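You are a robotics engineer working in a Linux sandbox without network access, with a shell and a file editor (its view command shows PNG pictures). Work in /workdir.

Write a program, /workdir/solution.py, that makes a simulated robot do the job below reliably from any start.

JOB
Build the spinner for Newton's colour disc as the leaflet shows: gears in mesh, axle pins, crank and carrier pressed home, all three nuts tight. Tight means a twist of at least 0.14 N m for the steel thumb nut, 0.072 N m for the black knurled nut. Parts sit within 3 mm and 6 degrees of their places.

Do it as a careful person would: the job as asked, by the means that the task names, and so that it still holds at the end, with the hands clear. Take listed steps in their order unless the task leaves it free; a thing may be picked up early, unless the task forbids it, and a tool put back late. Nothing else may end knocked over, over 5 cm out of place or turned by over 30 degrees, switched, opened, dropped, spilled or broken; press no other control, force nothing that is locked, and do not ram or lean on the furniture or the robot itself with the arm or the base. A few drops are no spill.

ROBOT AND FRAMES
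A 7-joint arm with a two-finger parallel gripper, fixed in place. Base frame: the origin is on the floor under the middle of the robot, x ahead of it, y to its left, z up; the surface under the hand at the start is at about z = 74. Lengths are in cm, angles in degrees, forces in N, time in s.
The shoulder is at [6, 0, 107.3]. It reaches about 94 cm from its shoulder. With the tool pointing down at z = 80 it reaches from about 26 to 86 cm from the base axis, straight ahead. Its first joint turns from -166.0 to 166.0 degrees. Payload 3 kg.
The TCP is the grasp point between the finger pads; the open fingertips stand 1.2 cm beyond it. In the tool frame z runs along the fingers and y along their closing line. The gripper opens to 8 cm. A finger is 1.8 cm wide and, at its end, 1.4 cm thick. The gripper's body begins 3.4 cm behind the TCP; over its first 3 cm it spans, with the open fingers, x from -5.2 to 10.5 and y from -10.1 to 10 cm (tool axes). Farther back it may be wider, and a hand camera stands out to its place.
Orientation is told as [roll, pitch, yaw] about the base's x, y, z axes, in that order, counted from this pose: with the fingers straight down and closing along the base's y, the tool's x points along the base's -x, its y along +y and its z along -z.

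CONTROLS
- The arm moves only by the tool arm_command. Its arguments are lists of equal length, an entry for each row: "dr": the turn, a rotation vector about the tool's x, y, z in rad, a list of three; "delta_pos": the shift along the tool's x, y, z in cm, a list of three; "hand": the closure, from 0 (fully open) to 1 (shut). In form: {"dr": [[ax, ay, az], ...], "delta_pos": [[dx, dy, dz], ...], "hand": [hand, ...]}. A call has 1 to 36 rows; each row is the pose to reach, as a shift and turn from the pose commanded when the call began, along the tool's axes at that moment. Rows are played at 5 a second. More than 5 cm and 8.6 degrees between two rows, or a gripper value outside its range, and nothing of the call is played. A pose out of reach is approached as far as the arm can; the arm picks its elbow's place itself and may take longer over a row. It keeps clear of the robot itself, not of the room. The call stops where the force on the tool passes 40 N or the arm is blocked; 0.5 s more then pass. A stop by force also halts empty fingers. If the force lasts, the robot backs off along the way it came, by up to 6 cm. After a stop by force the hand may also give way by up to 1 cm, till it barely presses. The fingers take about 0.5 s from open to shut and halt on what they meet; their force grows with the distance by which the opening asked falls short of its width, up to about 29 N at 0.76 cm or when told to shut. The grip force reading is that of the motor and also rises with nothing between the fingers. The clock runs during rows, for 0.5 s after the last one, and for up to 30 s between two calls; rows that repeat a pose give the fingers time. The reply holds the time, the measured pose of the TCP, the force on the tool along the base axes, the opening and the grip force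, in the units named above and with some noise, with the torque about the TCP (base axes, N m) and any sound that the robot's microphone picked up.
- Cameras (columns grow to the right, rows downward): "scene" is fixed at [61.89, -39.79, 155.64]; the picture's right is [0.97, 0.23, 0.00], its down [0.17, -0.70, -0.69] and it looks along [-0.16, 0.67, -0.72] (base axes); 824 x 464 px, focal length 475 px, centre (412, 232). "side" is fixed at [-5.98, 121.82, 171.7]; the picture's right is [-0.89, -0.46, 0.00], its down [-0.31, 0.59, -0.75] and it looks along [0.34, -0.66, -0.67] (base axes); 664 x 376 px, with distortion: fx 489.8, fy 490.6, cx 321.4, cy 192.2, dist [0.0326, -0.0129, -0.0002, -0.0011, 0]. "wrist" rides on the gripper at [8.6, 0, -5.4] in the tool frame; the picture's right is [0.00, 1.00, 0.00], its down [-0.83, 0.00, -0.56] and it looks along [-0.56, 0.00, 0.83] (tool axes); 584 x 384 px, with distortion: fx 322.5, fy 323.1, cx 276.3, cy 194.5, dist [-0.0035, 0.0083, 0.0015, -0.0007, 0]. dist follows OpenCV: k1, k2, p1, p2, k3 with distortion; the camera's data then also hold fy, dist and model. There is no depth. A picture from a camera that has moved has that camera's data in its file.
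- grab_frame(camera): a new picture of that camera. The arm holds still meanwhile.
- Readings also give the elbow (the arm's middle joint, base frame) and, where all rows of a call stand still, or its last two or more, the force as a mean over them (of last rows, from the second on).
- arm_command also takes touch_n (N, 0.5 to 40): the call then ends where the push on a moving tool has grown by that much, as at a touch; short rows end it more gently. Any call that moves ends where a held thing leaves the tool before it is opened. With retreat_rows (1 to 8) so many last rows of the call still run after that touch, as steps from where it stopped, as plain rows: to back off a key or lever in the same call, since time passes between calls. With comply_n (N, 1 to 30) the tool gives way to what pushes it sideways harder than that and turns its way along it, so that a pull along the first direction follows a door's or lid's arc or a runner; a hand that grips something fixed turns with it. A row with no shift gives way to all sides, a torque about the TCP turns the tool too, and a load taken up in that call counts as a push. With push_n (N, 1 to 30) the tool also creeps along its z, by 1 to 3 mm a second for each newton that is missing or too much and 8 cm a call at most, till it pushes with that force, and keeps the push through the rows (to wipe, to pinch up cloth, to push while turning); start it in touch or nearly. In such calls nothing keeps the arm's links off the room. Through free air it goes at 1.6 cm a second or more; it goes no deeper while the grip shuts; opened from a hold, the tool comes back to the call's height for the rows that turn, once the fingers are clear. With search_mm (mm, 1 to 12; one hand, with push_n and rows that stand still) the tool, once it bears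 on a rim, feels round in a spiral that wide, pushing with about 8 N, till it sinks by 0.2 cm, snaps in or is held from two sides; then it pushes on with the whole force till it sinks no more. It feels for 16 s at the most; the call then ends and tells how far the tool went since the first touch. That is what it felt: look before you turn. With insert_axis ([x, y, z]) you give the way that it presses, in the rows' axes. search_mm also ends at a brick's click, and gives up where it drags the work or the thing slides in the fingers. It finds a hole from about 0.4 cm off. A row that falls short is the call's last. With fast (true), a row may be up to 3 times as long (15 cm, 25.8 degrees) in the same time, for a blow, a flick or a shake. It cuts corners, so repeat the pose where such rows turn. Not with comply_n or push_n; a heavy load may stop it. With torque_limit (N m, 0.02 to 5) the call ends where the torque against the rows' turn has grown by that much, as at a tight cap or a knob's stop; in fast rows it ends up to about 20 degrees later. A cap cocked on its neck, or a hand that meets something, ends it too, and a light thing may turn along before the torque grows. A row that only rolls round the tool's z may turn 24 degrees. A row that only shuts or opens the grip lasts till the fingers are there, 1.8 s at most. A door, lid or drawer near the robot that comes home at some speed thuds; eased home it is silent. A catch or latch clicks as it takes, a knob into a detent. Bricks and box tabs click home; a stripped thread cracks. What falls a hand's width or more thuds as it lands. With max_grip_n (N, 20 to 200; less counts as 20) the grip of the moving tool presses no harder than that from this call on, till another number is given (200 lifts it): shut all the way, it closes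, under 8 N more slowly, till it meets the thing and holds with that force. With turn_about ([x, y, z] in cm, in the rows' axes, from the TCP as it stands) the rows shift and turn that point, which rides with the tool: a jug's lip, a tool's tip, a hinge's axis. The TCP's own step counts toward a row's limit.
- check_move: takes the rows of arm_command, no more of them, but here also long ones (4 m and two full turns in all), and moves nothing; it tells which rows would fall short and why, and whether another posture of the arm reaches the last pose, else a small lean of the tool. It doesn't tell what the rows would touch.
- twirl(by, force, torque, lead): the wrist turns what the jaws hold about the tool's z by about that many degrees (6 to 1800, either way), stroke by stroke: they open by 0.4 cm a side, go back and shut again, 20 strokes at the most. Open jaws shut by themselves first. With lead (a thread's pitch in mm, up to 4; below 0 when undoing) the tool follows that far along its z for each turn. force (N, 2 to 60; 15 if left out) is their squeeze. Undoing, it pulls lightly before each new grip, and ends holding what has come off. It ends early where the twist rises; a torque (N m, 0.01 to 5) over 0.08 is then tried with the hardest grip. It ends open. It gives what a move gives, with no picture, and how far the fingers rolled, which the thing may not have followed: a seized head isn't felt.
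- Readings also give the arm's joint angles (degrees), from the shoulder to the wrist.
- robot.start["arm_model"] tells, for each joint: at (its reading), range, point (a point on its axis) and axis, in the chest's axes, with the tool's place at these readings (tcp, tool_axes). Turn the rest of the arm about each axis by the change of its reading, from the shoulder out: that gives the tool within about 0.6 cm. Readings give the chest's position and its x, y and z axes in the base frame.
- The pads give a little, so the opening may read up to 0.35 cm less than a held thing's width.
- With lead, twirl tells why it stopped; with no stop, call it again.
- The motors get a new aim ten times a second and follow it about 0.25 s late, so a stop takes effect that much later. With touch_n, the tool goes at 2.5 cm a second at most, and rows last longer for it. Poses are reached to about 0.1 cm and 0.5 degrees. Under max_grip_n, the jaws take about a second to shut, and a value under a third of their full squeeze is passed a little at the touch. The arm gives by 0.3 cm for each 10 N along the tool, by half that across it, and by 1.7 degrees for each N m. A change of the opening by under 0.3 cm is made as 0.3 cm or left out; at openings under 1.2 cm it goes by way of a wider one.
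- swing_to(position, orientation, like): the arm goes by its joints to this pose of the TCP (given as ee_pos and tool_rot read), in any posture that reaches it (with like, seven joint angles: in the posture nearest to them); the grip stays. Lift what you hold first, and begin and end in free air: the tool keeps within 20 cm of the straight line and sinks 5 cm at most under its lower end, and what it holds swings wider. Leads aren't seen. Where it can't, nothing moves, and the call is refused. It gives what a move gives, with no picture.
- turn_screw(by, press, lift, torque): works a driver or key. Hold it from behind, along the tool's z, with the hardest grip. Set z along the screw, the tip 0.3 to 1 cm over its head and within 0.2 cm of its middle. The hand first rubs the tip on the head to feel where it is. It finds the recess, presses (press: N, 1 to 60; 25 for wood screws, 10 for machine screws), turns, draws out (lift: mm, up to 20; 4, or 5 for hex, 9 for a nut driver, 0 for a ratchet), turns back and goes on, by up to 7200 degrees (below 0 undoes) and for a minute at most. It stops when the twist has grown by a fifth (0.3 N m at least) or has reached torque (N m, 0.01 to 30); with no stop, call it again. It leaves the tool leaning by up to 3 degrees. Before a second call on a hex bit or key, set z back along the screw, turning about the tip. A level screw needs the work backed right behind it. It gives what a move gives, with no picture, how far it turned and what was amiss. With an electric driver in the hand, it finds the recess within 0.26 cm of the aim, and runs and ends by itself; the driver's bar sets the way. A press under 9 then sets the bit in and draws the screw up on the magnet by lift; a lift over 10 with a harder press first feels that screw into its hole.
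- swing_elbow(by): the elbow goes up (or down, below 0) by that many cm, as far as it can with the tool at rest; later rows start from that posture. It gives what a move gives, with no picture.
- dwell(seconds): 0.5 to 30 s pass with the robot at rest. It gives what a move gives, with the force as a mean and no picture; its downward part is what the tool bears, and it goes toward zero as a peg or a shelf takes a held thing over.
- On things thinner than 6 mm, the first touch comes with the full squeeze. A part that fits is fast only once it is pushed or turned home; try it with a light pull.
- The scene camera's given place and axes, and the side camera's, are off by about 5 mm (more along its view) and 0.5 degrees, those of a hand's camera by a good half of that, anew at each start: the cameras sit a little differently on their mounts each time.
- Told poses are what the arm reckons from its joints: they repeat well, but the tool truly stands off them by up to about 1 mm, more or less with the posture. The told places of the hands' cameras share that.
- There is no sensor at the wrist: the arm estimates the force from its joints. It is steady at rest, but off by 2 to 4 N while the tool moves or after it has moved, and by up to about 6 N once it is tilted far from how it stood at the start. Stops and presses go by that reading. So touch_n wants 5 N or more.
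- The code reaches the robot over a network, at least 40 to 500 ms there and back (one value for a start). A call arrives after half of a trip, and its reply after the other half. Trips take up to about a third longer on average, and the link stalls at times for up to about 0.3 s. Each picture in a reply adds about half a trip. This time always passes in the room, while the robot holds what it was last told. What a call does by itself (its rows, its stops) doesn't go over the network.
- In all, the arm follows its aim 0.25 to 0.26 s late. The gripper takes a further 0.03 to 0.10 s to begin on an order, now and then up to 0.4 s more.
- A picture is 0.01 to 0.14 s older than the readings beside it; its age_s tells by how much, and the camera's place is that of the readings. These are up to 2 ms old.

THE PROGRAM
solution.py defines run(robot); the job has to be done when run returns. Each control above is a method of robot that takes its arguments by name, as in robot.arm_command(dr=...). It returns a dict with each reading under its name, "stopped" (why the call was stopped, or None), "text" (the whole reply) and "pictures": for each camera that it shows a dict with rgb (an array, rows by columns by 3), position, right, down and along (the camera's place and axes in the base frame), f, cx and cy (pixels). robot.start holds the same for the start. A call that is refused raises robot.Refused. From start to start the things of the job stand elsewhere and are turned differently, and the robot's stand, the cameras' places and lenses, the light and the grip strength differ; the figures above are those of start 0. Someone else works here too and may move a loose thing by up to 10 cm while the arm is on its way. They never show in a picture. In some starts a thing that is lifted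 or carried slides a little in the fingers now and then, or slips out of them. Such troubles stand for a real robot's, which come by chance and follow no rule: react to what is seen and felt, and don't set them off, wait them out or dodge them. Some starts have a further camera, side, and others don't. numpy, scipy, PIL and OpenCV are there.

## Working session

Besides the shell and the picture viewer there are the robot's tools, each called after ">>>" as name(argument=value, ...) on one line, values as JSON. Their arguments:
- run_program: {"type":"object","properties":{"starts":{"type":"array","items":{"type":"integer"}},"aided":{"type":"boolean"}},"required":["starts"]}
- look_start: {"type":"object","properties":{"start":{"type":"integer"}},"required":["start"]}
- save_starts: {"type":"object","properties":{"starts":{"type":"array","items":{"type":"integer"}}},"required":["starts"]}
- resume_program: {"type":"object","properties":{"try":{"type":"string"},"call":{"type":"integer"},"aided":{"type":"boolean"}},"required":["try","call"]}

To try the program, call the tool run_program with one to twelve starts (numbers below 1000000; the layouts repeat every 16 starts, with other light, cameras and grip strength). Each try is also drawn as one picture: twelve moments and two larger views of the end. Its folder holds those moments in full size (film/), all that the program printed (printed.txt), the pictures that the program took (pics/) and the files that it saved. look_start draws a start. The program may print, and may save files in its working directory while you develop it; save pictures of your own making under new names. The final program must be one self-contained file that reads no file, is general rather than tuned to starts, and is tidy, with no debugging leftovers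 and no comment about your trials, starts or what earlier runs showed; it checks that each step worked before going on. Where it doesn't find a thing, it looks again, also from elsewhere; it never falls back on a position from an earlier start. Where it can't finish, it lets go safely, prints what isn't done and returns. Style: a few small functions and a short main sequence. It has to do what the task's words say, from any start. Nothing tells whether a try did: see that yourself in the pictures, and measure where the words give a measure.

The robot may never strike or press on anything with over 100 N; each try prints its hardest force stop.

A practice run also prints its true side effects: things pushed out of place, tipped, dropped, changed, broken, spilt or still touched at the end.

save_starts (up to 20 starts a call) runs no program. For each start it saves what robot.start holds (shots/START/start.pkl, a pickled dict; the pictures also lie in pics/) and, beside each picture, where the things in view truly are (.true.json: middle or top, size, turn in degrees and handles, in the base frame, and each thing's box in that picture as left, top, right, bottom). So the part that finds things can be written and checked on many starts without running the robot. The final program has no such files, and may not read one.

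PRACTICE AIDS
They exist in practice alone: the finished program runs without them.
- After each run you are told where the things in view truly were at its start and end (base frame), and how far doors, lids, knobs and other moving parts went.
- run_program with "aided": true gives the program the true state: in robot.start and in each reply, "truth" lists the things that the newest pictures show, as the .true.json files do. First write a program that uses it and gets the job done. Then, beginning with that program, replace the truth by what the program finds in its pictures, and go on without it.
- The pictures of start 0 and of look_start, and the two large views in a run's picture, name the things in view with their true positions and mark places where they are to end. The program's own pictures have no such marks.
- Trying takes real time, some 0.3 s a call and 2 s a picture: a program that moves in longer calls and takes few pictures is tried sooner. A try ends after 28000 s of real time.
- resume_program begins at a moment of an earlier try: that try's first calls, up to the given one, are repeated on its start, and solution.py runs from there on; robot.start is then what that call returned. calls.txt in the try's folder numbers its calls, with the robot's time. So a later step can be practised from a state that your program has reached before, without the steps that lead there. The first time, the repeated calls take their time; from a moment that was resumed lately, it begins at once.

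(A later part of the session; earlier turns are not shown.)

>>> run_program(starts=[113,114,116,117,118,119,120,121,122,123,124,127])

```text
start 113: the program ran to its end; ended at 1435 s after 669 calls; force stops 1, the hardest at 40 N; side effects: none; picture: runs/028_start113/film.png
truly, at the start (base frame, cm): spinner base middle [56.6, 41.0, 78.6], turned -121.0 degrees; pillar middle [67.8, 24.1, 78.5], turned -123.0 degrees; flanged bush middle [77.8, 17.5, 76.9], turned -123.0 degrees; pillar middle [72.8, 20.8, 78.5], turned -123.0 degrees; flanged bush middle [82.9, 14.2, 76.9], turned -123.0 degrees; orange spacer middle [26.1, 54.4, 76.7], turned -131.0 degrees; crank spindle middle [22.8, 67.3, 79.1], turned -41.0 degrees; disc spindle middle [31.0, 50.1, 79.1], turned -41.0 degrees; blue double gear middle [35.5, 56.1, 77.9], turned -41.0 degrees; yellow double gear middle [29.8, 62.5, 77.9], turned -41.0 degrees; bridge bar middle [36.8, 70.3, 77.5], turned -41.0 degrees; colour disc middle [86.0, 25.3, 77.8], turned -123.0 degrees; axle pin middle [17.1, 62.4, 78.0], turned -131.0 degrees; steel thumb nut middle [64.2, 18.7, 76.9], turned -123.0 degrees; axle pin middle [21.6, 58.4, 78.0], turned -131.0 degrees; steel thumb nut middle [69.3, 15.4, 76.9], turned -123.0 degrees
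truly, at the end (base frame, cm): spinner base middle [56.6, 41.0, 78.6], turned -121.0 degrees; pillar middle [51.0, 31.6, 79.0], turned -106.0 degrees; pillar middle [62.4, 50.5, 79.0], turned -106.0 degrees; flanged bush middle [59.9, 46.2, 82.2], turned -111.0 degrees; crank spindle middle [59.8, 46.2, 79.7], turned -107.0 degrees; disc spindle middle [53.5, 35.9, 79.6], turned -124.0 degrees; blue double gear middle [55.6, 39.3, 78.9], turned -71.0 degrees; yellow double gear middle [57.6, 42.7, 79.9], turned -102.0 degrees; bridge bar middle [56.7, 41.1, 81.6], turned -121.0 degrees; colour disc middle [53.5, 35.9, 85.7], turned 173.0 degrees; axle pin middle [57.7, 42.8, 78.5], turned -137.0 degrees; steel thumb nut middle [51.0, 31.6, 82.6], turned -134.0 degrees; axle pin middle [55.6, 39.3, 78.5], turned -171.0 degrees; steel thumb nut middle [62.3, 50.4, 82.6], turned -133.0 degrees; red crank middle [60.7, 47.8, 85.2], turned -120.0 degrees; disc carrier middle [53.5, 35.9, 85.2], turned 156.0 degrees
At 260 s: the blue gear is not home.
All parts are fitted and the three nuts are tight.

start 114: the program ran to its end; ended at 1717 s after 705 calls; force stops 0; side effects: none; picture: runs/028_start114/film.png
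truly, at the start (base frame, cm): spinner base middle [53.8, 58.3, 78.6], turned 60.0 degrees; pillar middle [60.6, 35.5, 78.5], turned -146.0 degrees; flanged bush middle [67.3, 25.6, 76.9], turned -146.0 degrees; pillar middle [64.0, 30.6, 78.5], turned -146.0 degrees; flanged bush middle [70.7, 20.6, 76.9], turned -146.0 degrees; orange spacer middle [16.5, 66.8, 76.7], turned -139.0 degrees; crank spindle middle [14.8, 80.0, 79.1], turned -49.0 degrees; disc spindle middle [12.0, 65.1, 78.7], turned -13.0 degrees; blue double gear middle [26.1, 67.3, 77.9], turned -49.0 degrees; yellow double gear middle [21.2, 74.3, 77.9], turned -49.0 degrees; bridge bar middle [29.1, 81.2, 77.5], turned -49.0 degrees; colour disc middle [77.8, 29.7, 77.8], turned -146.0 degrees; axle pin middle [8.6, 75.8, 78.0], turned -139.0 degrees; steel thumb nut middle [55.2, 31.9, 76.9], turned -146.0 degrees; axle pin middle [12.5, 71.3, 78.0], turned -139.0 degrees; steel thumb nut middle [58.6, 26.9, 76.9], turned -146.0 degrees
truly, at the end (base frame, cm): spinner base middle [48.6, 51.3, 78.6], turned 57.0 degrees; pillar middle [54.7, 60.5, 79.0], turned -124.0 degrees; flanged bush middle [52.0, 56.3, 82.1], turned -114.0 degrees; pillar middle [42.6, 42.1, 79.0], turned -154.0 degrees; flanged bush middle [45.3, 46.2, 82.0], turned -124.0 degrees; crank spindle middle [45.3, 46.2, 79.7], turned -97.0 degrees; disc spindle middle [52.0, 56.3, 79.7], turned -121.0 degrees; blue double gear middle [49.7, 53.0, 78.9], turned 92.0 degrees; yellow double gear middle [47.6, 49.6, 79.9], turned -134.0 degrees; bridge bar middle [48.6, 51.2, 81.6], turned -123.0 degrees; colour disc middle [52.0, 56.3, 85.7], turned 124.0 degrees; axle pin middle [47.5, 49.6, 78.5], turned 146.0 degrees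; steel thumb nut middle [54.7, 60.5, 82.6], turned 134.0 degrees; axle pin middle [49.7, 53.0, 78.5], turned -143.0 degrees; steel thumb nut middle [42.6, 42.1, 82.6], turned -136.0 degrees; red crank middle [44.3, 44.7, 85.2], turned 58.0 degrees
All parts are fitted and the three nuts are tight.

start 116: the program ran to its end; ended at 1351 s after 621 calls; force stops 0; side effects: none; picture: runs/028_start116/film.png
truly, at the start (base frame, cm): spinner base middle [50.7, 39.7, 78.6], turned 27.0 degrees; pillar middle [64.6, 21.9, 78.5], turned -146.0 degrees; flanged bush middle [71.3, 11.9, 76.9], turned -146.0 degrees; pillar middle [67.9, 16.9, 78.5], turned -146.0 degrees; flanged bush middle [74.6, 6.9, 76.9], turned -146.0 degrees; orange spacer middle [15.1, 54.0, 76.7], turned -140.0 degrees; crank spindle middle [13.9, 67.2, 79.1], turned -50.0 degrees; disc spindle middle [19.3, 49.0, 79.1], turned -50.0 degrees; blue double gear middle [24.7, 54.1, 77.9], turned -50.0 degrees; yellow double gear middle [20.1, 61.3, 77.9], turned -50.0 degrees; bridge bar middle [28.2, 68.0, 77.5], turned -50.0 degrees; colour disc middle [81.8, 15.9, 77.8], turned -146.0 degrees; axle pin middle [7.5, 63.2, 78.0], turned -140.0 degrees; steel thumb nut middle [59.2, 18.3, 76.9], turned -146.0 degrees; axle pin middle [11.3, 58.6, 78.0], turned -140.0 degrees; steel thumb nut middle [62.5, 13.3, 76.9], turned -146.0 degrees
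truly, at the end (base frame, cm): spinner base middle [50.6, 39.6, 78.6], turned 27.0 degrees; pillar middle [60.4, 44.7, 79.0], turned -135.0 degrees; flanged bush middle [56.1, 42.4, 82.0], turned -175.0 degrees; pillar middle [40.9, 34.6, 79.0], turned -161.0 degrees; flanged bush middle [45.3, 36.9, 82.0], turned -160.0 degrees; orange spacer middle [48.9, 38.7, 78.4], turned 175.0 degrees; crank spindle middle [45.3, 36.9, 79.7], turned -123.0 degrees; disc spindle middle [56.0, 42.4, 79.7], turned -170.0 degrees; blue double gear middle [52.4, 40.6, 78.9], turned 58.0 degrees; yellow double gear middle [48.9, 38.7, 79.9], turned -162.0 degrees; bridge bar middle [50.6, 39.6, 81.6], turned -153.0 degrees; colour disc middle [56.0, 42.4, 85.7], turned 146.0 degrees; axle pin middle [48.9, 38.7, 78.5], turned 113.0 degrees; steel thumb nut middle [60.4, 44.7, 82.6], turned -166.0 degrees; axle pin middle [52.4, 40.6, 78.5], turned -171.0 degrees; steel thumb nut middle [40.9, 34.6, 82.6], turned -167.0 degrees
At 524 s: the bush is not home.
All parts are fitted and the three nuts are tight.

start 117: the program ran to its end; ended at 1482 s after 717 calls; force stops 0; side effects: none; picture: runs/028_start117/film.png
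truly, at the start (base frame, cm): spinner base middle [47.3, 53.9, 78.6], turned -58.0 degrees; pillar middle [58.0, 29.1, 78.5], turned -144.0 degrees; flanged bush middle [65.1, 19.4, 76.9], turned -144.0 degrees; pillar middle [61.5, 24.2, 78.5], turned -144.0 degrees; flanged bush middle [68.6, 14.5, 76.9], turned -144.0 degrees; orange spacer middle [20.1, 65.9, 76.7], turned -126.0 degrees; crank spindle middle [15.6, 78.4, 79.1], turned -36.0 degrees; disc spindle middle [25.4, 62.1, 79.1], turned -36.0 degrees; blue double gear middle [29.4, 68.5, 77.9], turned -36.0 degrees; yellow double gear middle [23.1, 74.2, 77.9], turned -36.0 degrees; bridge bar middle [29.2, 82.8, 77.5], turned -36.0 degrees; colour disc middle [75.4, 23.8, 77.8], turned -144.0 degrees; axle pin middle [10.4, 72.9, 78.0], turned -126.0 degrees; steel thumb nut middle [52.8, 25.3, 76.9], turned -144.0 degrees; axle pin middle [15.3, 69.4, 78.0], turned -126.0 degrees; steel thumb nut middle [56.3, 20.4, 76.9], turned -144.0 degrees
truly, at the end (base frame, cm): spinner base middle [47.3, 53.9, 78.6], turned -58.0 degrees; pillar middle [53.1, 44.6, 79.0], turned -116.0 degrees; pillar middle [41.5, 63.3, 79.0], turned -95.0 degrees; flanged bush middle [44.0, 59.0, 82.0], turned -59.0 degrees; orange spacer middle [46.2, 55.6, 78.4], turned -90.0 degrees; crank spindle middle [44.1, 59.1, 79.7], turned 150.0 degrees; disc spindle middle [50.5, 48.8, 79.6], turned -117.0 degrees; blue double gear middle [48.4, 52.2, 78.9], turned -10.0 degrees; yellow double gear middle [46.1, 55.6, 79.9], turned -36.0 degrees; bridge bar middle [47.3, 53.9, 81.6], turned -58.0 degrees; colour disc middle [50.5, 48.8, 85.7], turned 147.0 degrees; axle pin middle [46.2, 55.6, 78.5], turned -133.0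 degrees; steel thumb nut middle [53.1, 44.6, 82.6], turned -75.0 degrees; axle pin middle [48.4, 52.2, 78.5], turned -167.0 degrees; steel thumb nut middle [41.5, 63.3, 82.6], turned -74.0 degrees; red crank middle [43.1, 60.5, 85.2], turned -57.0 degrees
At 163 s: the arm was stopped on its way: stopped in row 6: the held thing left the tool; the commanded pose is now the measured one.
At 306 s: the arm was stopped on its way: stopped in row 7: the held thing left the tool; the commanded pose is now the measured one.
At 1154 s: the hand met something on its way down.
All parts are fitted and the three nuts are tight.

start 118: the program ran to its end; ended at 1314 s after 621 calls; force stops 0; side effects: none; picture: runs/028_start118/film.png
truly, at the start (base frame, cm): spinner base middle [43.7, 50.6, 78.6], turned 128.0 degrees; pillar middle [54.1, 26.8, 78.5], turned -132.0 degrees; flanged bush middle [63.0, 18.7, 76.9], turned -132.0 degrees; pillar middle [58.6, 22.7, 78.5], turned -132.0 degrees; flanged bush middle [67.4, 14.6, 76.9], turned -132.0 degrees; orange spacer middle [8.5, 59.6, 76.7], turned -123.0 degrees; crank spindle middle [3.5, 71.9, 79.1], turned -33.0 degrees; disc spindle middle [14.0, 56.1, 79.1], turned -33.0 degrees; blue double gear middle [17.7, 62.6, 77.9], turned -33.0 degrees; yellow double gear middle [11.1, 68.1, 77.9], turned -33.0 degrees; bridge bar middle [16.9, 76.9, 77.5], turned -33.0 degrees; colour disc middle [72.3, 25.1, 77.8], turned -132.0 degrees; axle pin middle [-1.5, 66.2, 78.0], turned -123.0 degrees; steel thumb nut middle [49.8, 22.0, 76.9], turned -132.0 degrees; axle pin middle [3.5, 62.9, 78.0], turned -123.0 degrees; steel thumb nut middle [54.2, 17.9, 76.9], turned -132.0 degrees
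truly, at the end (base frame, cm): spinner base middle [43.6, 50.5, 78.6], turned 128.0 degrees; pillar middle [36.9, 59.2, 79.0], turned -95.0 degrees; flanged bush middle [40.0, 55.3, 82.1], turned -40.0 degrees; pillar middle [50.4, 41.9, 79.0], turned -86.0 degrees; flanged bush middle [47.4, 45.7, 82.1], turned -51.0 degrees; orange spacer middle [44.9, 49.0, 78.4], turned -146.0 degrees; crank spindle middle [47.4, 45.8, 79.6], turned -61.0 degrees; disc spindle middle [40.0, 55.3, 79.7], turned -160.0 degrees; blue double gear middle [42.3, 52.1, 78.9], turned -137.0 degrees; yellow double gear middle [44.9, 49.0, 79.9], turned -37.0 degrees; bridge bar middle [43.7, 50.6, 81.6], turned -52.0 degrees; colour disc middle [40.0, 55.3, 85.7], turned 148.0 degrees; axle pin middle [44.9, 49.0, 78.5], turned 153.0 degrees; steel thumb nut middle [36.8, 59.2, 82.6], turned -67.0 degrees; axle pin middle [42.4, 52.1, 78.5], turned -148.0 degrees; steel thumb nut middle [50.5, 41.9, 82.6], turned -67.0 degrees
All parts are fitted and the three nuts are tight.

start 119: the program ran to its end; ended at 1493 s after 623 calls; force stops 0; side effects: none; picture: runs/028_start119/film.png
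truly, at the start (base frame, cm): spinner base middle [41.9, 38.6, 78.6], turned 18.0 degrees; pillar middle [59.0, 18.6, 78.5], turned -120.0 degrees; flanged bush middle [69.4, 12.7, 76.9], turned -120.0 degrees; pillar middle [64.2, 15.7, 78.5], turned -120.0 degrees; flanged bush middle [74.7, 9.7, 76.9], turned -120.0 degrees; orange spacer middle [14.5, 55.7, 76.7], turned -138.0 degrees; crank spindle middle [12.6, 68.9, 79.1], turned -48.0 degrees; disc spindle middle [18.9, 50.9, 79.1], turned -48.0 degrees; blue double gear middle [24.1, 56.3, 77.9], turned -48.0 degrees; yellow double gear middle [19.1, 63.2, 77.9], turned -48.0 degrees; bridge bar middle [26.9, 70.3, 77.5], turned -48.0 degrees; colour disc middle [77.1, 21.0, 77.8], turned -120.0 degrees; axle pin middle [6.4, 64.5, 78.0], turned -138.0 degrees; steel thumb nut middle [55.8, 13.0, 76.9], turned -120.0 degrees; axle pin middle [10.5, 60.1, 78.0], turned -138.0 degrees; steel thumb nut middle [61.0, 10.0, 76.9], turned -120.0 degrees
truly, at the end (base frame, cm): spinner base middle [41.8, 38.6, 78.6], turned 18.0 degrees; pillar middle [52.4, 41.9, 79.0], turned -117.0 degrees; pillar middle [31.4, 35.3, 79.0], turned -124.0 degrees; flanged bush middle [36.1, 36.7, 82.1], turned -162.0 degrees; crank spindle middle [36.1, 36.8, 79.7], turned -134.0 degrees; disc spindle middle [47.6, 40.4, 79.6], turned 142.0 degrees; blue double gear middle [43.8, 39.3, 78.9], turned 90.0 degrees; yellow double gear middle [40.0, 37.9, 79.9], turned -177.0 degrees; bridge bar middle [41.8, 38.6, 81.6], turned -162.0 degrees; colour disc middle [47.6, 40.4, 85.7], turned 153.0 degrees; axle pin middle [39.9, 38.0, 78.5], turned 104.0 degrees; steel thumb nut middle [52.3, 41.9, 82.6], turned -176.0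 degrees; axle pin middle [43.8, 39.2, 78.5], turned 179.0 degrees; steel thumb nut middle [31.4, 35.3, 82.6], turned 161.0 degrees; red crank middle [34.4, 36.2, 85.2], turned 19.0 degrees; disc carrier middle [47.6, 40.4, 85.2], turned 140.0 degrees
At 324 s: the yellow gear is not home.
At 452 s: the arm was stopped on its way: stopped in row 1: the held thing left the tool; the commanded pose is now the measured one.
All parts are fitted and the three nuts are tight.

start 120: the program ran to its end; ended at 660 s after 132 calls; force stops 0; side effects: none; picture: runs/028_start120/film.png
truly, at the start (base frame, cm): spinner base middle [60.3, 55.2, 78.6], turned -132.0 degrees; pillar middle [72.1, 27.7, 78.5], turned -119.0 degrees; flanged bush middle [82.5, 21.8, 76.9], turned -119.0 degrees; pillar middle [77.3, 24.8, 78.5], turned -119.0 degrees; flanged bush middle [87.8, 18.9, 76.9], turned -119.0 degrees; orange spacer middle [30.8, 64.4, 76.7], turned -130.0 degrees; crank spindle middle [27.3, 77.2, 79.1], turned -40.0 degrees; disc spindle middle [32.7, 57.3, 78.7], turned 89.0 degrees; blue double gear middle [40.3, 66.2, 77.9], turned -40.0 degrees; yellow double gear middle [34.4, 72.5, 77.9], turned -40.0 degrees; bridge bar middle [41.2, 80.5, 77.5], turned -40.0 degrees; colour disc middle [90.1, 30.2, 77.8], turned -119.0 degrees; axle pin middle [21.7, 72.1, 78.0], turned -130.0 degrees; steel thumb nut middle [68.9, 22.0, 76.9], turned -119.0 degrees; axle pin middle [26.3, 68.2, 78.0], turned -130.0 degrees; steel thumb nut middle [74.1, 19.1, 76.9], turned -119.0 degrees
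truly, at the end (base frame, cm): spinner base middle [60.3, 55.2, 78.6], turned -132.0 degrees; pillar middle [72.1, 27.7, 78.5], turned -119.0 degrees; flanged bush middle [82.5, 21.8, 76.9], turned -119.0 degrees; pillar middle [77.3, 24.8, 78.5], turned -119.0 degrees; flanged bush middle [87.8, 18.9, 76.9], turned -119.0 degrees; orange spacer middle [30.8, 64.4, 76.7], turned -130.0 degrees; crank spindle middle [27.3, 77.2, 79.1], turned -40.0 degrees; disc spindle middle [32.7, 57.3, 78.7], turned 89.0 degrees; blue double gear middle [40.3, 66.2, 77.9], turned -40.0 degrees; yellow double gear middle [34.4, 72.5, 77.9], turned -40.0 degrees; bridge bar middle [41.2, 80.5, 77.5], turned -40.0 degrees; colour disc middle [90.1, 30.2, 77.8], turned -119.0 degrees; axle pin middle [21.7, 72.1, 78.0], turned -130.0 degrees; steel thumb nut middle [68.9, 22.0, 76.9], turned -119.0 degrees; axle pin middle [26.3, 68.2, 78.0], turned -130.0 degrees; steel thumb nut middle [74.1, 19.1, 76.9], turned -119.0 degrees
Not done: the disc spindle was not found. Still to fit: axle pin, axle pin, disc spindle, spacer, blue gear, yellow gear, crank spindle, pillar, pillar, bridge, bush, bush, thumb nut, thumb nut, crank, carrier, colour disc, black nut

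start 121: the program ran to its end; ended at 1551 s after 712 calls; force stops 0; side effects: none; picture: runs/028_start121/film.png
truly, at the start (base frame, cm): spinner base middle [67.8, 37.0, 78.6], turned 59.0 degrees; pillar middle [78.0, 19.2, 78.5], turned -153.0 degrees; flanged bush middle [83.4, 8.5, 76.9], turned -153.0 degrees; pillar middle [80.7, 13.9, 78.5], turned -153.0 degrees; flanged bush middle [86.2, 3.2, 76.9], turned -153.0 degrees; orange spacer middle [39.6, 46.1, 76.7], turned -110.0 degrees; crank spindle middle [31.9, 56.9, 79.1], turned -20.0 degrees; disc spindle middle [37.5, 42.2, 78.7], turned -14.0 degrees; blue double gear middle [47.8, 51.1, 77.9], turned -20.0 degrees; yellow double gear middle [40.2, 54.9, 77.9], turned -20.0 degrees; bridge bar middle [43.8, 64.8, 77.5], turned -20.0 degrees; colour disc middle [94.4, 11.3, 77.8], turned -153.0 degrees; axle pin middle [28.3, 50.2, 78.0], turned -110.0 degrees; steel thumb nut middle [72.2, 16.2, 76.9], turned -153.0 degrees; axle pin middle [34.0, 48.1, 78.0], turned -110.0 degrees; steel thumb nut middle [74.9, 10.9, 76.9], turned -153.0 degrees
truly, at the end (base frame, cm): spinner base middle [64.7, 33.9, 78.6], turned 53.0 degrees; pillar middle [71.4, 42.7, 79.0], turned -120.0 degrees; flanged bush middle [68.5, 38.7, 82.0], turned -150.0 degrees; pillar middle [58.0, 25.2, 79.0], turned -135.0 degrees; flanged bush middle [61.1, 29.1, 82.1], turned -142.0 degrees; crank spindle middle [61.0, 29.1, 79.7], turned 92.0 degrees; disc spindle middle [68.4, 38.7, 79.7], turned -63.0 degrees; blue double gear middle [66.0, 35.5, 78.9], turned -50.0 degrees; yellow double gear middle [63.4, 32.4, 79.9], turned -152.0 degrees; bridge bar middle [64.7, 33.9,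 81.6], turned -128.0 degrees; colour disc middle [68.5, 38.7, 85.7], turned -134.0 degrees; axle pin middle [63.4, 32.3, 78.5], turned -143.0 degrees; steel thumb nut middle [71.4, 42.6, 82.6], turned -141.0 degrees; axle pin middle [65.9, 35.5, 78.5], turned 158.0 degrees; steel thumb nut middle [58.0, 25.2, 82.6], turned -143.0 degrees; red crank middle [60.0, 27.7, 85.2], turned 52.0 degrees
At 709 s: the bush is not home.
All parts are fitted and the three nuts are tight.

start 122: the program ran to its end; ended at 1261 s after 586 calls; force stops 0; side effects: none; picture: runs/028_start122/film.png
truly, at the start (base frame, cm): spinner base middle [54.9, 46.9, 78.6], turned -54.0 degrees; pillar middle [60.7, 20.0, 78.5], turned -129.0 degrees; flanged bush middle [70.0, 12.4, 76.9], turned -129.0 degrees; pillar middle [65.4, 16.2, 78.5], turned -129.0 degrees; flanged bush middle [74.7, 8.7, 76.9], turned -129.0 degrees; orange spacer middle [21.8, 60.5, 76.7], turned -138.0 degrees; crank spindle middle [20.1, 73.7, 79.1], turned -48.0 degrees; disc spindle middle [26.1, 55.6, 79.1], turned -48.0 degrees; blue double gear middle [31.4, 61.0, 77.9], turned -48.0 degrees; yellow double gear middle [26.5, 68.0, 77.9], turned -48.0 degrees; bridge bar middle [34.3, 75.0, 77.5], turned -48.0 degrees; colour disc middle [78.9, 19.4, 77.8], turned -129.0 degrees; axle pin middle [13.8, 69.4, 78.0], turned -138.0 degrees; steel thumb nut middle [56.6, 15.0, 76.9], turned -129.0 degrees; axle pin middle [17.8, 65.0, 78.0], turned -138.0 degrees; steel thumb nut middle [61.3, 11.2, 76.9], turned -129.0 degrees
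truly, at the end (base frame, cm): spinner base middle [54.9, 46.9, 78.6], turned -54.0 degrees; pillar middle [61.4, 38.0, 79.0], turned -98.0 degrees; flanged bush middle [58.4, 42.1, 82.1], turned -73.0 degrees; pillar middle [48.4, 55.7, 79.0], turned -86.0 degrees; flanged bush middle [51.3, 51.8, 82.0], turned -54.0 degrees; crank spindle middle [51.3, 51.8, 79.7], turned -67.0 degrees; disc spindle middle [58.4, 42.0, 79.7], turned -170.0 degrees; blue double gear middle [56.1, 45.2, 78.9], turned 7.0 degrees; yellow double gear middle [53.6, 48.4, 79.9], turned -63.0 degrees; bridge bar middle [54.8, 46.9, 81.6], turned -54.0 degrees; colour disc middle [58.4, 42.1, 85.7], turned 142.0 degrees; axle pin middle [53.7, 48.5, 78.5], turned 152.0 degrees; steel thumb nut middle [61.4, 38.0, 82.6], turned -158.0 degrees; axle pin middle [56.1, 45.2, 78.5], turned -177.0 degrees; steel thumb nut middle [48.4, 55.7, 82.6], turned -67.0 degrees; red crank middle [50.3, 53.2, 85.2], turned -54.0 degrees
All parts are fitted and the three nuts are tight.

start 123: the program ran to its end; ended at 1776 s after 688 calls; force stops 0; side effects: none; picture: runs/028_start123/film.png
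truly, at the start (base frame, cm): spinner base middle [62.2, 37.1, 78.6], turned -148.0 degrees; pillar middle [61.3, 12.4, 78.5], turned -132.0 degrees; flanged bush middle [70.2, 4.3, 76.9], turned -132.0 degrees; pillar middle [65.8, 8.3, 78.5], turned -132.0 degrees; flanged bush middle [74.7, 0.3, 76.9], turned -132.0 degrees; orange spacer middle [19.6, 50.9, 76.7], turned -127.0 degrees; crank spindle middle [15.3, 63.5, 79.1], turned -37.0 degrees; disc spindle middle [44.6, 51.8, 75.2], turned -168.0 degrees; blue double gear middle [28.9, 53.3, 77.9], turned -37.0 degrees; yellow double gear middle [22.7, 59.2, 77.9], turned -37.0 degrees; bridge bar middle [29.0, 67.6, 77.5], turned -37.0 degrees; colour disc middle [79.5, 10.8, 77.8], turned -132.0 degrees; axle pin middle [10.0, 58.1, 78.0], turned -127.0 degrees; steel thumb nut middle [57.0, 7.5, 76.9], turned -132.0 degrees; axle pin middle [14.8, 54.5, 78.0], turned -127.0 degrees; steel thumb nut middle [61.4, 3.5, 76.9], turned -132.0 degrees
truly, at the end (base frame, cm): spinner base middle [62.1, 37.1, 78.6], turned -147.0 degrees; pillar middle [52.9, 31.2, 79.0], turned -103.0 degrees; flanged bush middle [57.1, 34.0, 82.1], turned -166.0 degrees; pillar middle [71.4, 43.1, 79.0], turned -133.0 degrees; flanged bush middle [67.3, 40.4, 82.1], turned -146.0 degrees; orange spacer middle [63.8, 38.3, 78.4], turned -169.0 degrees; crank spindle middle [67.3, 40.4, 79.7], turned -109.0 degrees; disc spindle middle [57.1, 33.9, 79.7], turned -28.0 degrees; blue double gear middle [60.4, 36.0, 78.9], turned -97.0 degrees; yellow double gear middle [63.8, 38.3, 79.9], turned -127.0 degrees; bridge bar middle [62.2, 37.1, 81.6], turned -148.0 degrees; colour disc middle [57.1, 34.0, 85.7], turned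 -178.0 degrees; axle pin middle [63.8, 38.2, 78.5], turned -163.0 degrees; steel thumb nut middle [52.8, 31.2, 82.6], turned -163.0 degrees; axle pin middle [60.4, 36.0, 78.5], turned 179.0 degrees; steel thumb nut middle [71.4, 43.1, 82.6], turned -163.0 degrees
At 934 s: the bush is not home.
All parts are fitted and the three nuts are tight.

start 124: the program ran to its end; ended at 1162 s after 210 calls; force stops 0; side effects: sp output on the floor; picture: runs/028_start124/film.png
truly, at the start (base frame, cm): spinner base middle [58.9, 47.7, 78.6], turned 76.0 degrees; pillar middle [69.7, 26.8, 78.5], turned -142.0 degrees; flanged bush middle [77.0, 17.3, 76.9], turned -142.0 degrees; pillar middle [73.4, 22.1, 78.5], turned -142.0 degrees; flanged bush middle [80.7, 12.5, 76.9], turned -142.0 degrees; orange spacer middle [27.7, 61.5, 76.7], turned -149.0 degrees; crank spindle middle [28.3, 74.8, 79.1], turned -59.0 degrees; disc spindle middle [10.2, 66.0, 75.2], turned -54.0 degrees; blue double gear middle [37.2, 60.3, 77.9], turned -59.0 degrees; yellow double gear middle [33.6, 68.1, 77.9], turned -59.0 degrees; bridge bar middle [42.6, 73.5, 77.5], turned -59.0 degrees; colour disc middle [87.3, 22.0, 77.8], turned -142.0 degrees; axle pin middle [21.4, 71.7, 78.0], turned -149.0 degrees; steel thumb nut middle [64.5, 22.8, 76.9], turned -142.0 degrees; axle pin middle [24.5, 66.6, 78.0], turned -149.0 degrees; steel thumb nut middle [68.2, 18.1, 76.9], turned -142.0 degrees
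truly, at the end (base frame, cm): spinner base middle [58.9, 47.7, 78.6], turned 76.0 degrees; pillar middle [69.7, 26.8, 78.5], turned -142.0 degrees; flanged bush middle [77.0, 17.3, 76.9], turned -142.0 degrees; pillar middle [73.4, 22.1, 78.5], turned -142.0 degrees; flanged bush middle [80.7, 12.5, 76.9], turned -142.0 degrees; orange spacer middle [27.7, 61.5, 76.7], turned -149.0 degrees; crank spindle middle [28.3, 74.8, 79.1], turned -59.0 degrees; disc spindle middle [0.6, 56.1, 1.2], turned -46.0 degrees; blue double gear middle [37.2, 60.3, 77.9], turned -59.0 degrees; yellow double gear middle [33.6, 68.1, 77.9], turned -59.0 degrees; bridge bar middle [42.6, 73.5, 77.5], turned -59.0 degrees; colour disc middle [87.3, 22.0, 77.8], turned -142.0 degrees; axle pin middle [21.4, 71.7, 78.0], turned -149.0 degrees; steel thumb nut middle [64.5, 22.8, 76.9], turned -142.0 degrees; axle pin middle [24.5, 66.6, 78.0], turned -149.0 degrees; steel thumb nut middle [68.2, 18.1, 76.9], turned -142.0 degrees
At 207 s: the arm was stopped on its way: stopped in row 6: the held thing left the tool; the commanded pose is now the measured one.
Not done: the disc spindle was not found. Still to fit: axle pin, axle pin, disc spindle, spacer, blue gear, yellow gear, crank spindle, pillar, pillar, bridge, bush, bush, thumb nut, thumb nut, crank, carrier, colour disc, black nut

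start 127: the program ran to its end; ended at 1636 s after 728 calls; force stops 0; side effects: none; picture: runs/028_start127/film.png
truly, at the start (base frame, cm): spinner base middle [55.2, 45.5, 78.6], turned -97.0 degrees; pillar middle [63.3, 17.8, 78.5], turned -123.0 degrees; flanged bush middle [73.4, 11.3, 76.9], turned -123.0 degrees; pillar middle [68.4, 14.5, 78.5], turned -123.0 degrees; flanged bush middle [78.4, 8.0, 76.9], turned -123.0 degrees; orange spacer middle [25.1, 61.0, 76.7], turned -142.0 degrees; crank spindle middle [24.2, 74.2, 79.1], turned -52.0 degrees; disc spindle middle [21.0, 45.2, 75.0], turned -59.0 degrees; blue double gear middle [34.7, 60.9, 77.9], turned -52.0 degrees; yellow double gear middle [30.2, 68.2, 77.9], turned -52.0 degrees; bridge bar middle [38.5, 74.7, 77.5], turned -52.0 degrees; colour disc middle [81.5, 19.1, 77.8], turned -123.0 degrees; axle pin middle [17.7, 70.4, 78.0], turned -142.0 degrees; steel thumb nut middle [59.8, 12.4, 76.9], turned -123.0 degrees; axle pin middle [21.4, 65.7, 78.0], turned -142.0 degrees; steel thumb nut middle [64.8, 9.1, 76.9], turned -123.0 degrees
truly, at the end (base frame, cm): spinner base middle [55.0, 45.5, 78.6], turned -98.0 degrees; pillar middle [53.6, 34.6, 79.0], turned -97.0 degrees; pillar middle [56.5, 56.4, 79.0], turned -83.0 degrees; flanged bush middle [55.9, 51.5, 82.1], turned -97.0 degrees; orange spacer middle [55.3, 47.5, 78.4], turned -159.0 degrees; crank spindle middle [55.9, 51.5, 79.7], turned -89.0 degrees; disc spindle middle [54.2, 39.5, 79.7], turned -91.0 degrees; blue double gear middle [54.8, 43.5, 78.9], turned -64.0 degrees; yellow double gear middle [55.2, 47.5, 79.9], turned -95.0 degrees; bridge bar middle [55.0, 45.5,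 81.6], turned -98.0 degrees; colour disc middle [54.3, 39.6, 85.7], turned -128.0 degrees; axle pin middle [55.3, 47.5, 78.5], turned 139.0 degrees; steel thumb nut middle [53.6, 34.6, 82.6], turned -111.0 degrees; axle pin middle [54.8, 43.5, 78.5], turned -147.0 degrees; steel thumb nut middle [56.5, 56.4, 82.6], turned -114.0 degrees; red crank middle [56.2, 53.2, 85.2], turned -100.0 degrees
At 194 s: the part does not enter.
All parts are fitted and the three nuts are tight.
```

```bash
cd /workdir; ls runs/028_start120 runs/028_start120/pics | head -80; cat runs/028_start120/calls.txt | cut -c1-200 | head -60
```

```text
runs/028_start120:
calls.txt
film
film.png
pics
printed.txt
solution.py

runs/028_start120/pics:
000_scene.json
000_scene.png
000_side.json
000_side.png
000_wrist.json
000_wrist.png
003_wrist.json
003_wrist.png
005_wrist.json
005_wrist.png
008_wrist.json
008_wrist.png
011_wrist.json
011_wrist.png
013_wrist.json
013_wrist.png
016_wrist.json
016_wrist.png
018_wrist.json
018_wrist.png
021_wrist.json
021_wrist.png
023_wrist.json
023_wrist.png
026_wrist.json
026_wrist.png
029_wrist.json
029_wrist.png
031_wrist.json
031_wrist.png
034_wrist.json
034_wrist.png
036_wrist.json
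036_wrist.png
039_wrist.json
039_wrist.png
041_wrist.json
041_wrist.png
044_wrist.json
044_wrist.png
047_wrist.json
047_wrist.png
049_wrist.json
049_wrist.png
052_wrist.json
052_wrist.png
055_wrist.json
055_wrist.png
058_wrist.json
058_wrist.png
061_wrist.json
061_wrist.png
063_wrist.json
063_wrist.png
066_wrist.json
066_wrist.png
069_wrist.json
069_wrist.png
072_wrist.json
072_wrist.png
074_wrist.json
074_wrist.png
076_wrist.json
076_wrist.png
080_wrist.json
080_wrist.png
082_wrist.json
082_wrist.png
085_wrist.json
085_wrist.png
088_wrist.json
1 5.6 s arm_command
2 5.7 s grab_frame
3 8.9 s arm_command
4 9.0 s grab_frame
5 12.3 s arm_command
6 12.4 s grab_frame
7 19.0 s arm_command
8 19.0 s grab_frame
9 20.6 s arm_command
10 20.7 s grab_frame
11 24.3 s arm_command
12 24.4 s grab_frame
13 26.0 s arm_command
14 26.1 s grab_frame
15 29.7 s arm_command
16 29.8 s grab_frame
17 32.6 s arm_command
18 32.6 s grab_frame
19 35.7 s arm_command
20 35.7 s grab_frame
21 48.2 s arm_command
22 48.2 s grab_frame
23 52.9 s arm_command
24 53.0 s grab_frame
25 56.5 s arm_command
26 56.6 s grab_frame
27 61.4 s arm_command
28 61.4 s grab_frame
29 65.8 s arm_command
30 65.9 s grab_frame
31 69.3 s arm_command
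32 69.4 s grab_frame
33 76.0 s arm_command
34 76.1 s grab_frame
35 83.7 s arm_command
36 83.8 s grab_frame
37 88.2 s arm_command
38 88.3 s grab_frame
39 92.5 s arm_command
40 92.5 s grab_frame
41 127.9 s arm_command
42 128.0 s grab_frame
43 135.1 s arm_command
44 135.2 s grab_frame
45 142.3 s arm_command
46 142.4 s grab_frame
47 149.2 s arm_command
48 149.3 s grab_frame
49 155.5 s arm_command
50 155.6 s grab_frame
51 163.7 s arm_command
52 163.8 s grab_frame
53 173.6 s arm_command
54 173.7 s grab_frame
55 178.1 s arm_command
56 178.2 s grab_frame
57 182.6 s arm_command
58 182.6 s grab_frame
59 217.8 s arm_command
60 220.6 s arm_command
```

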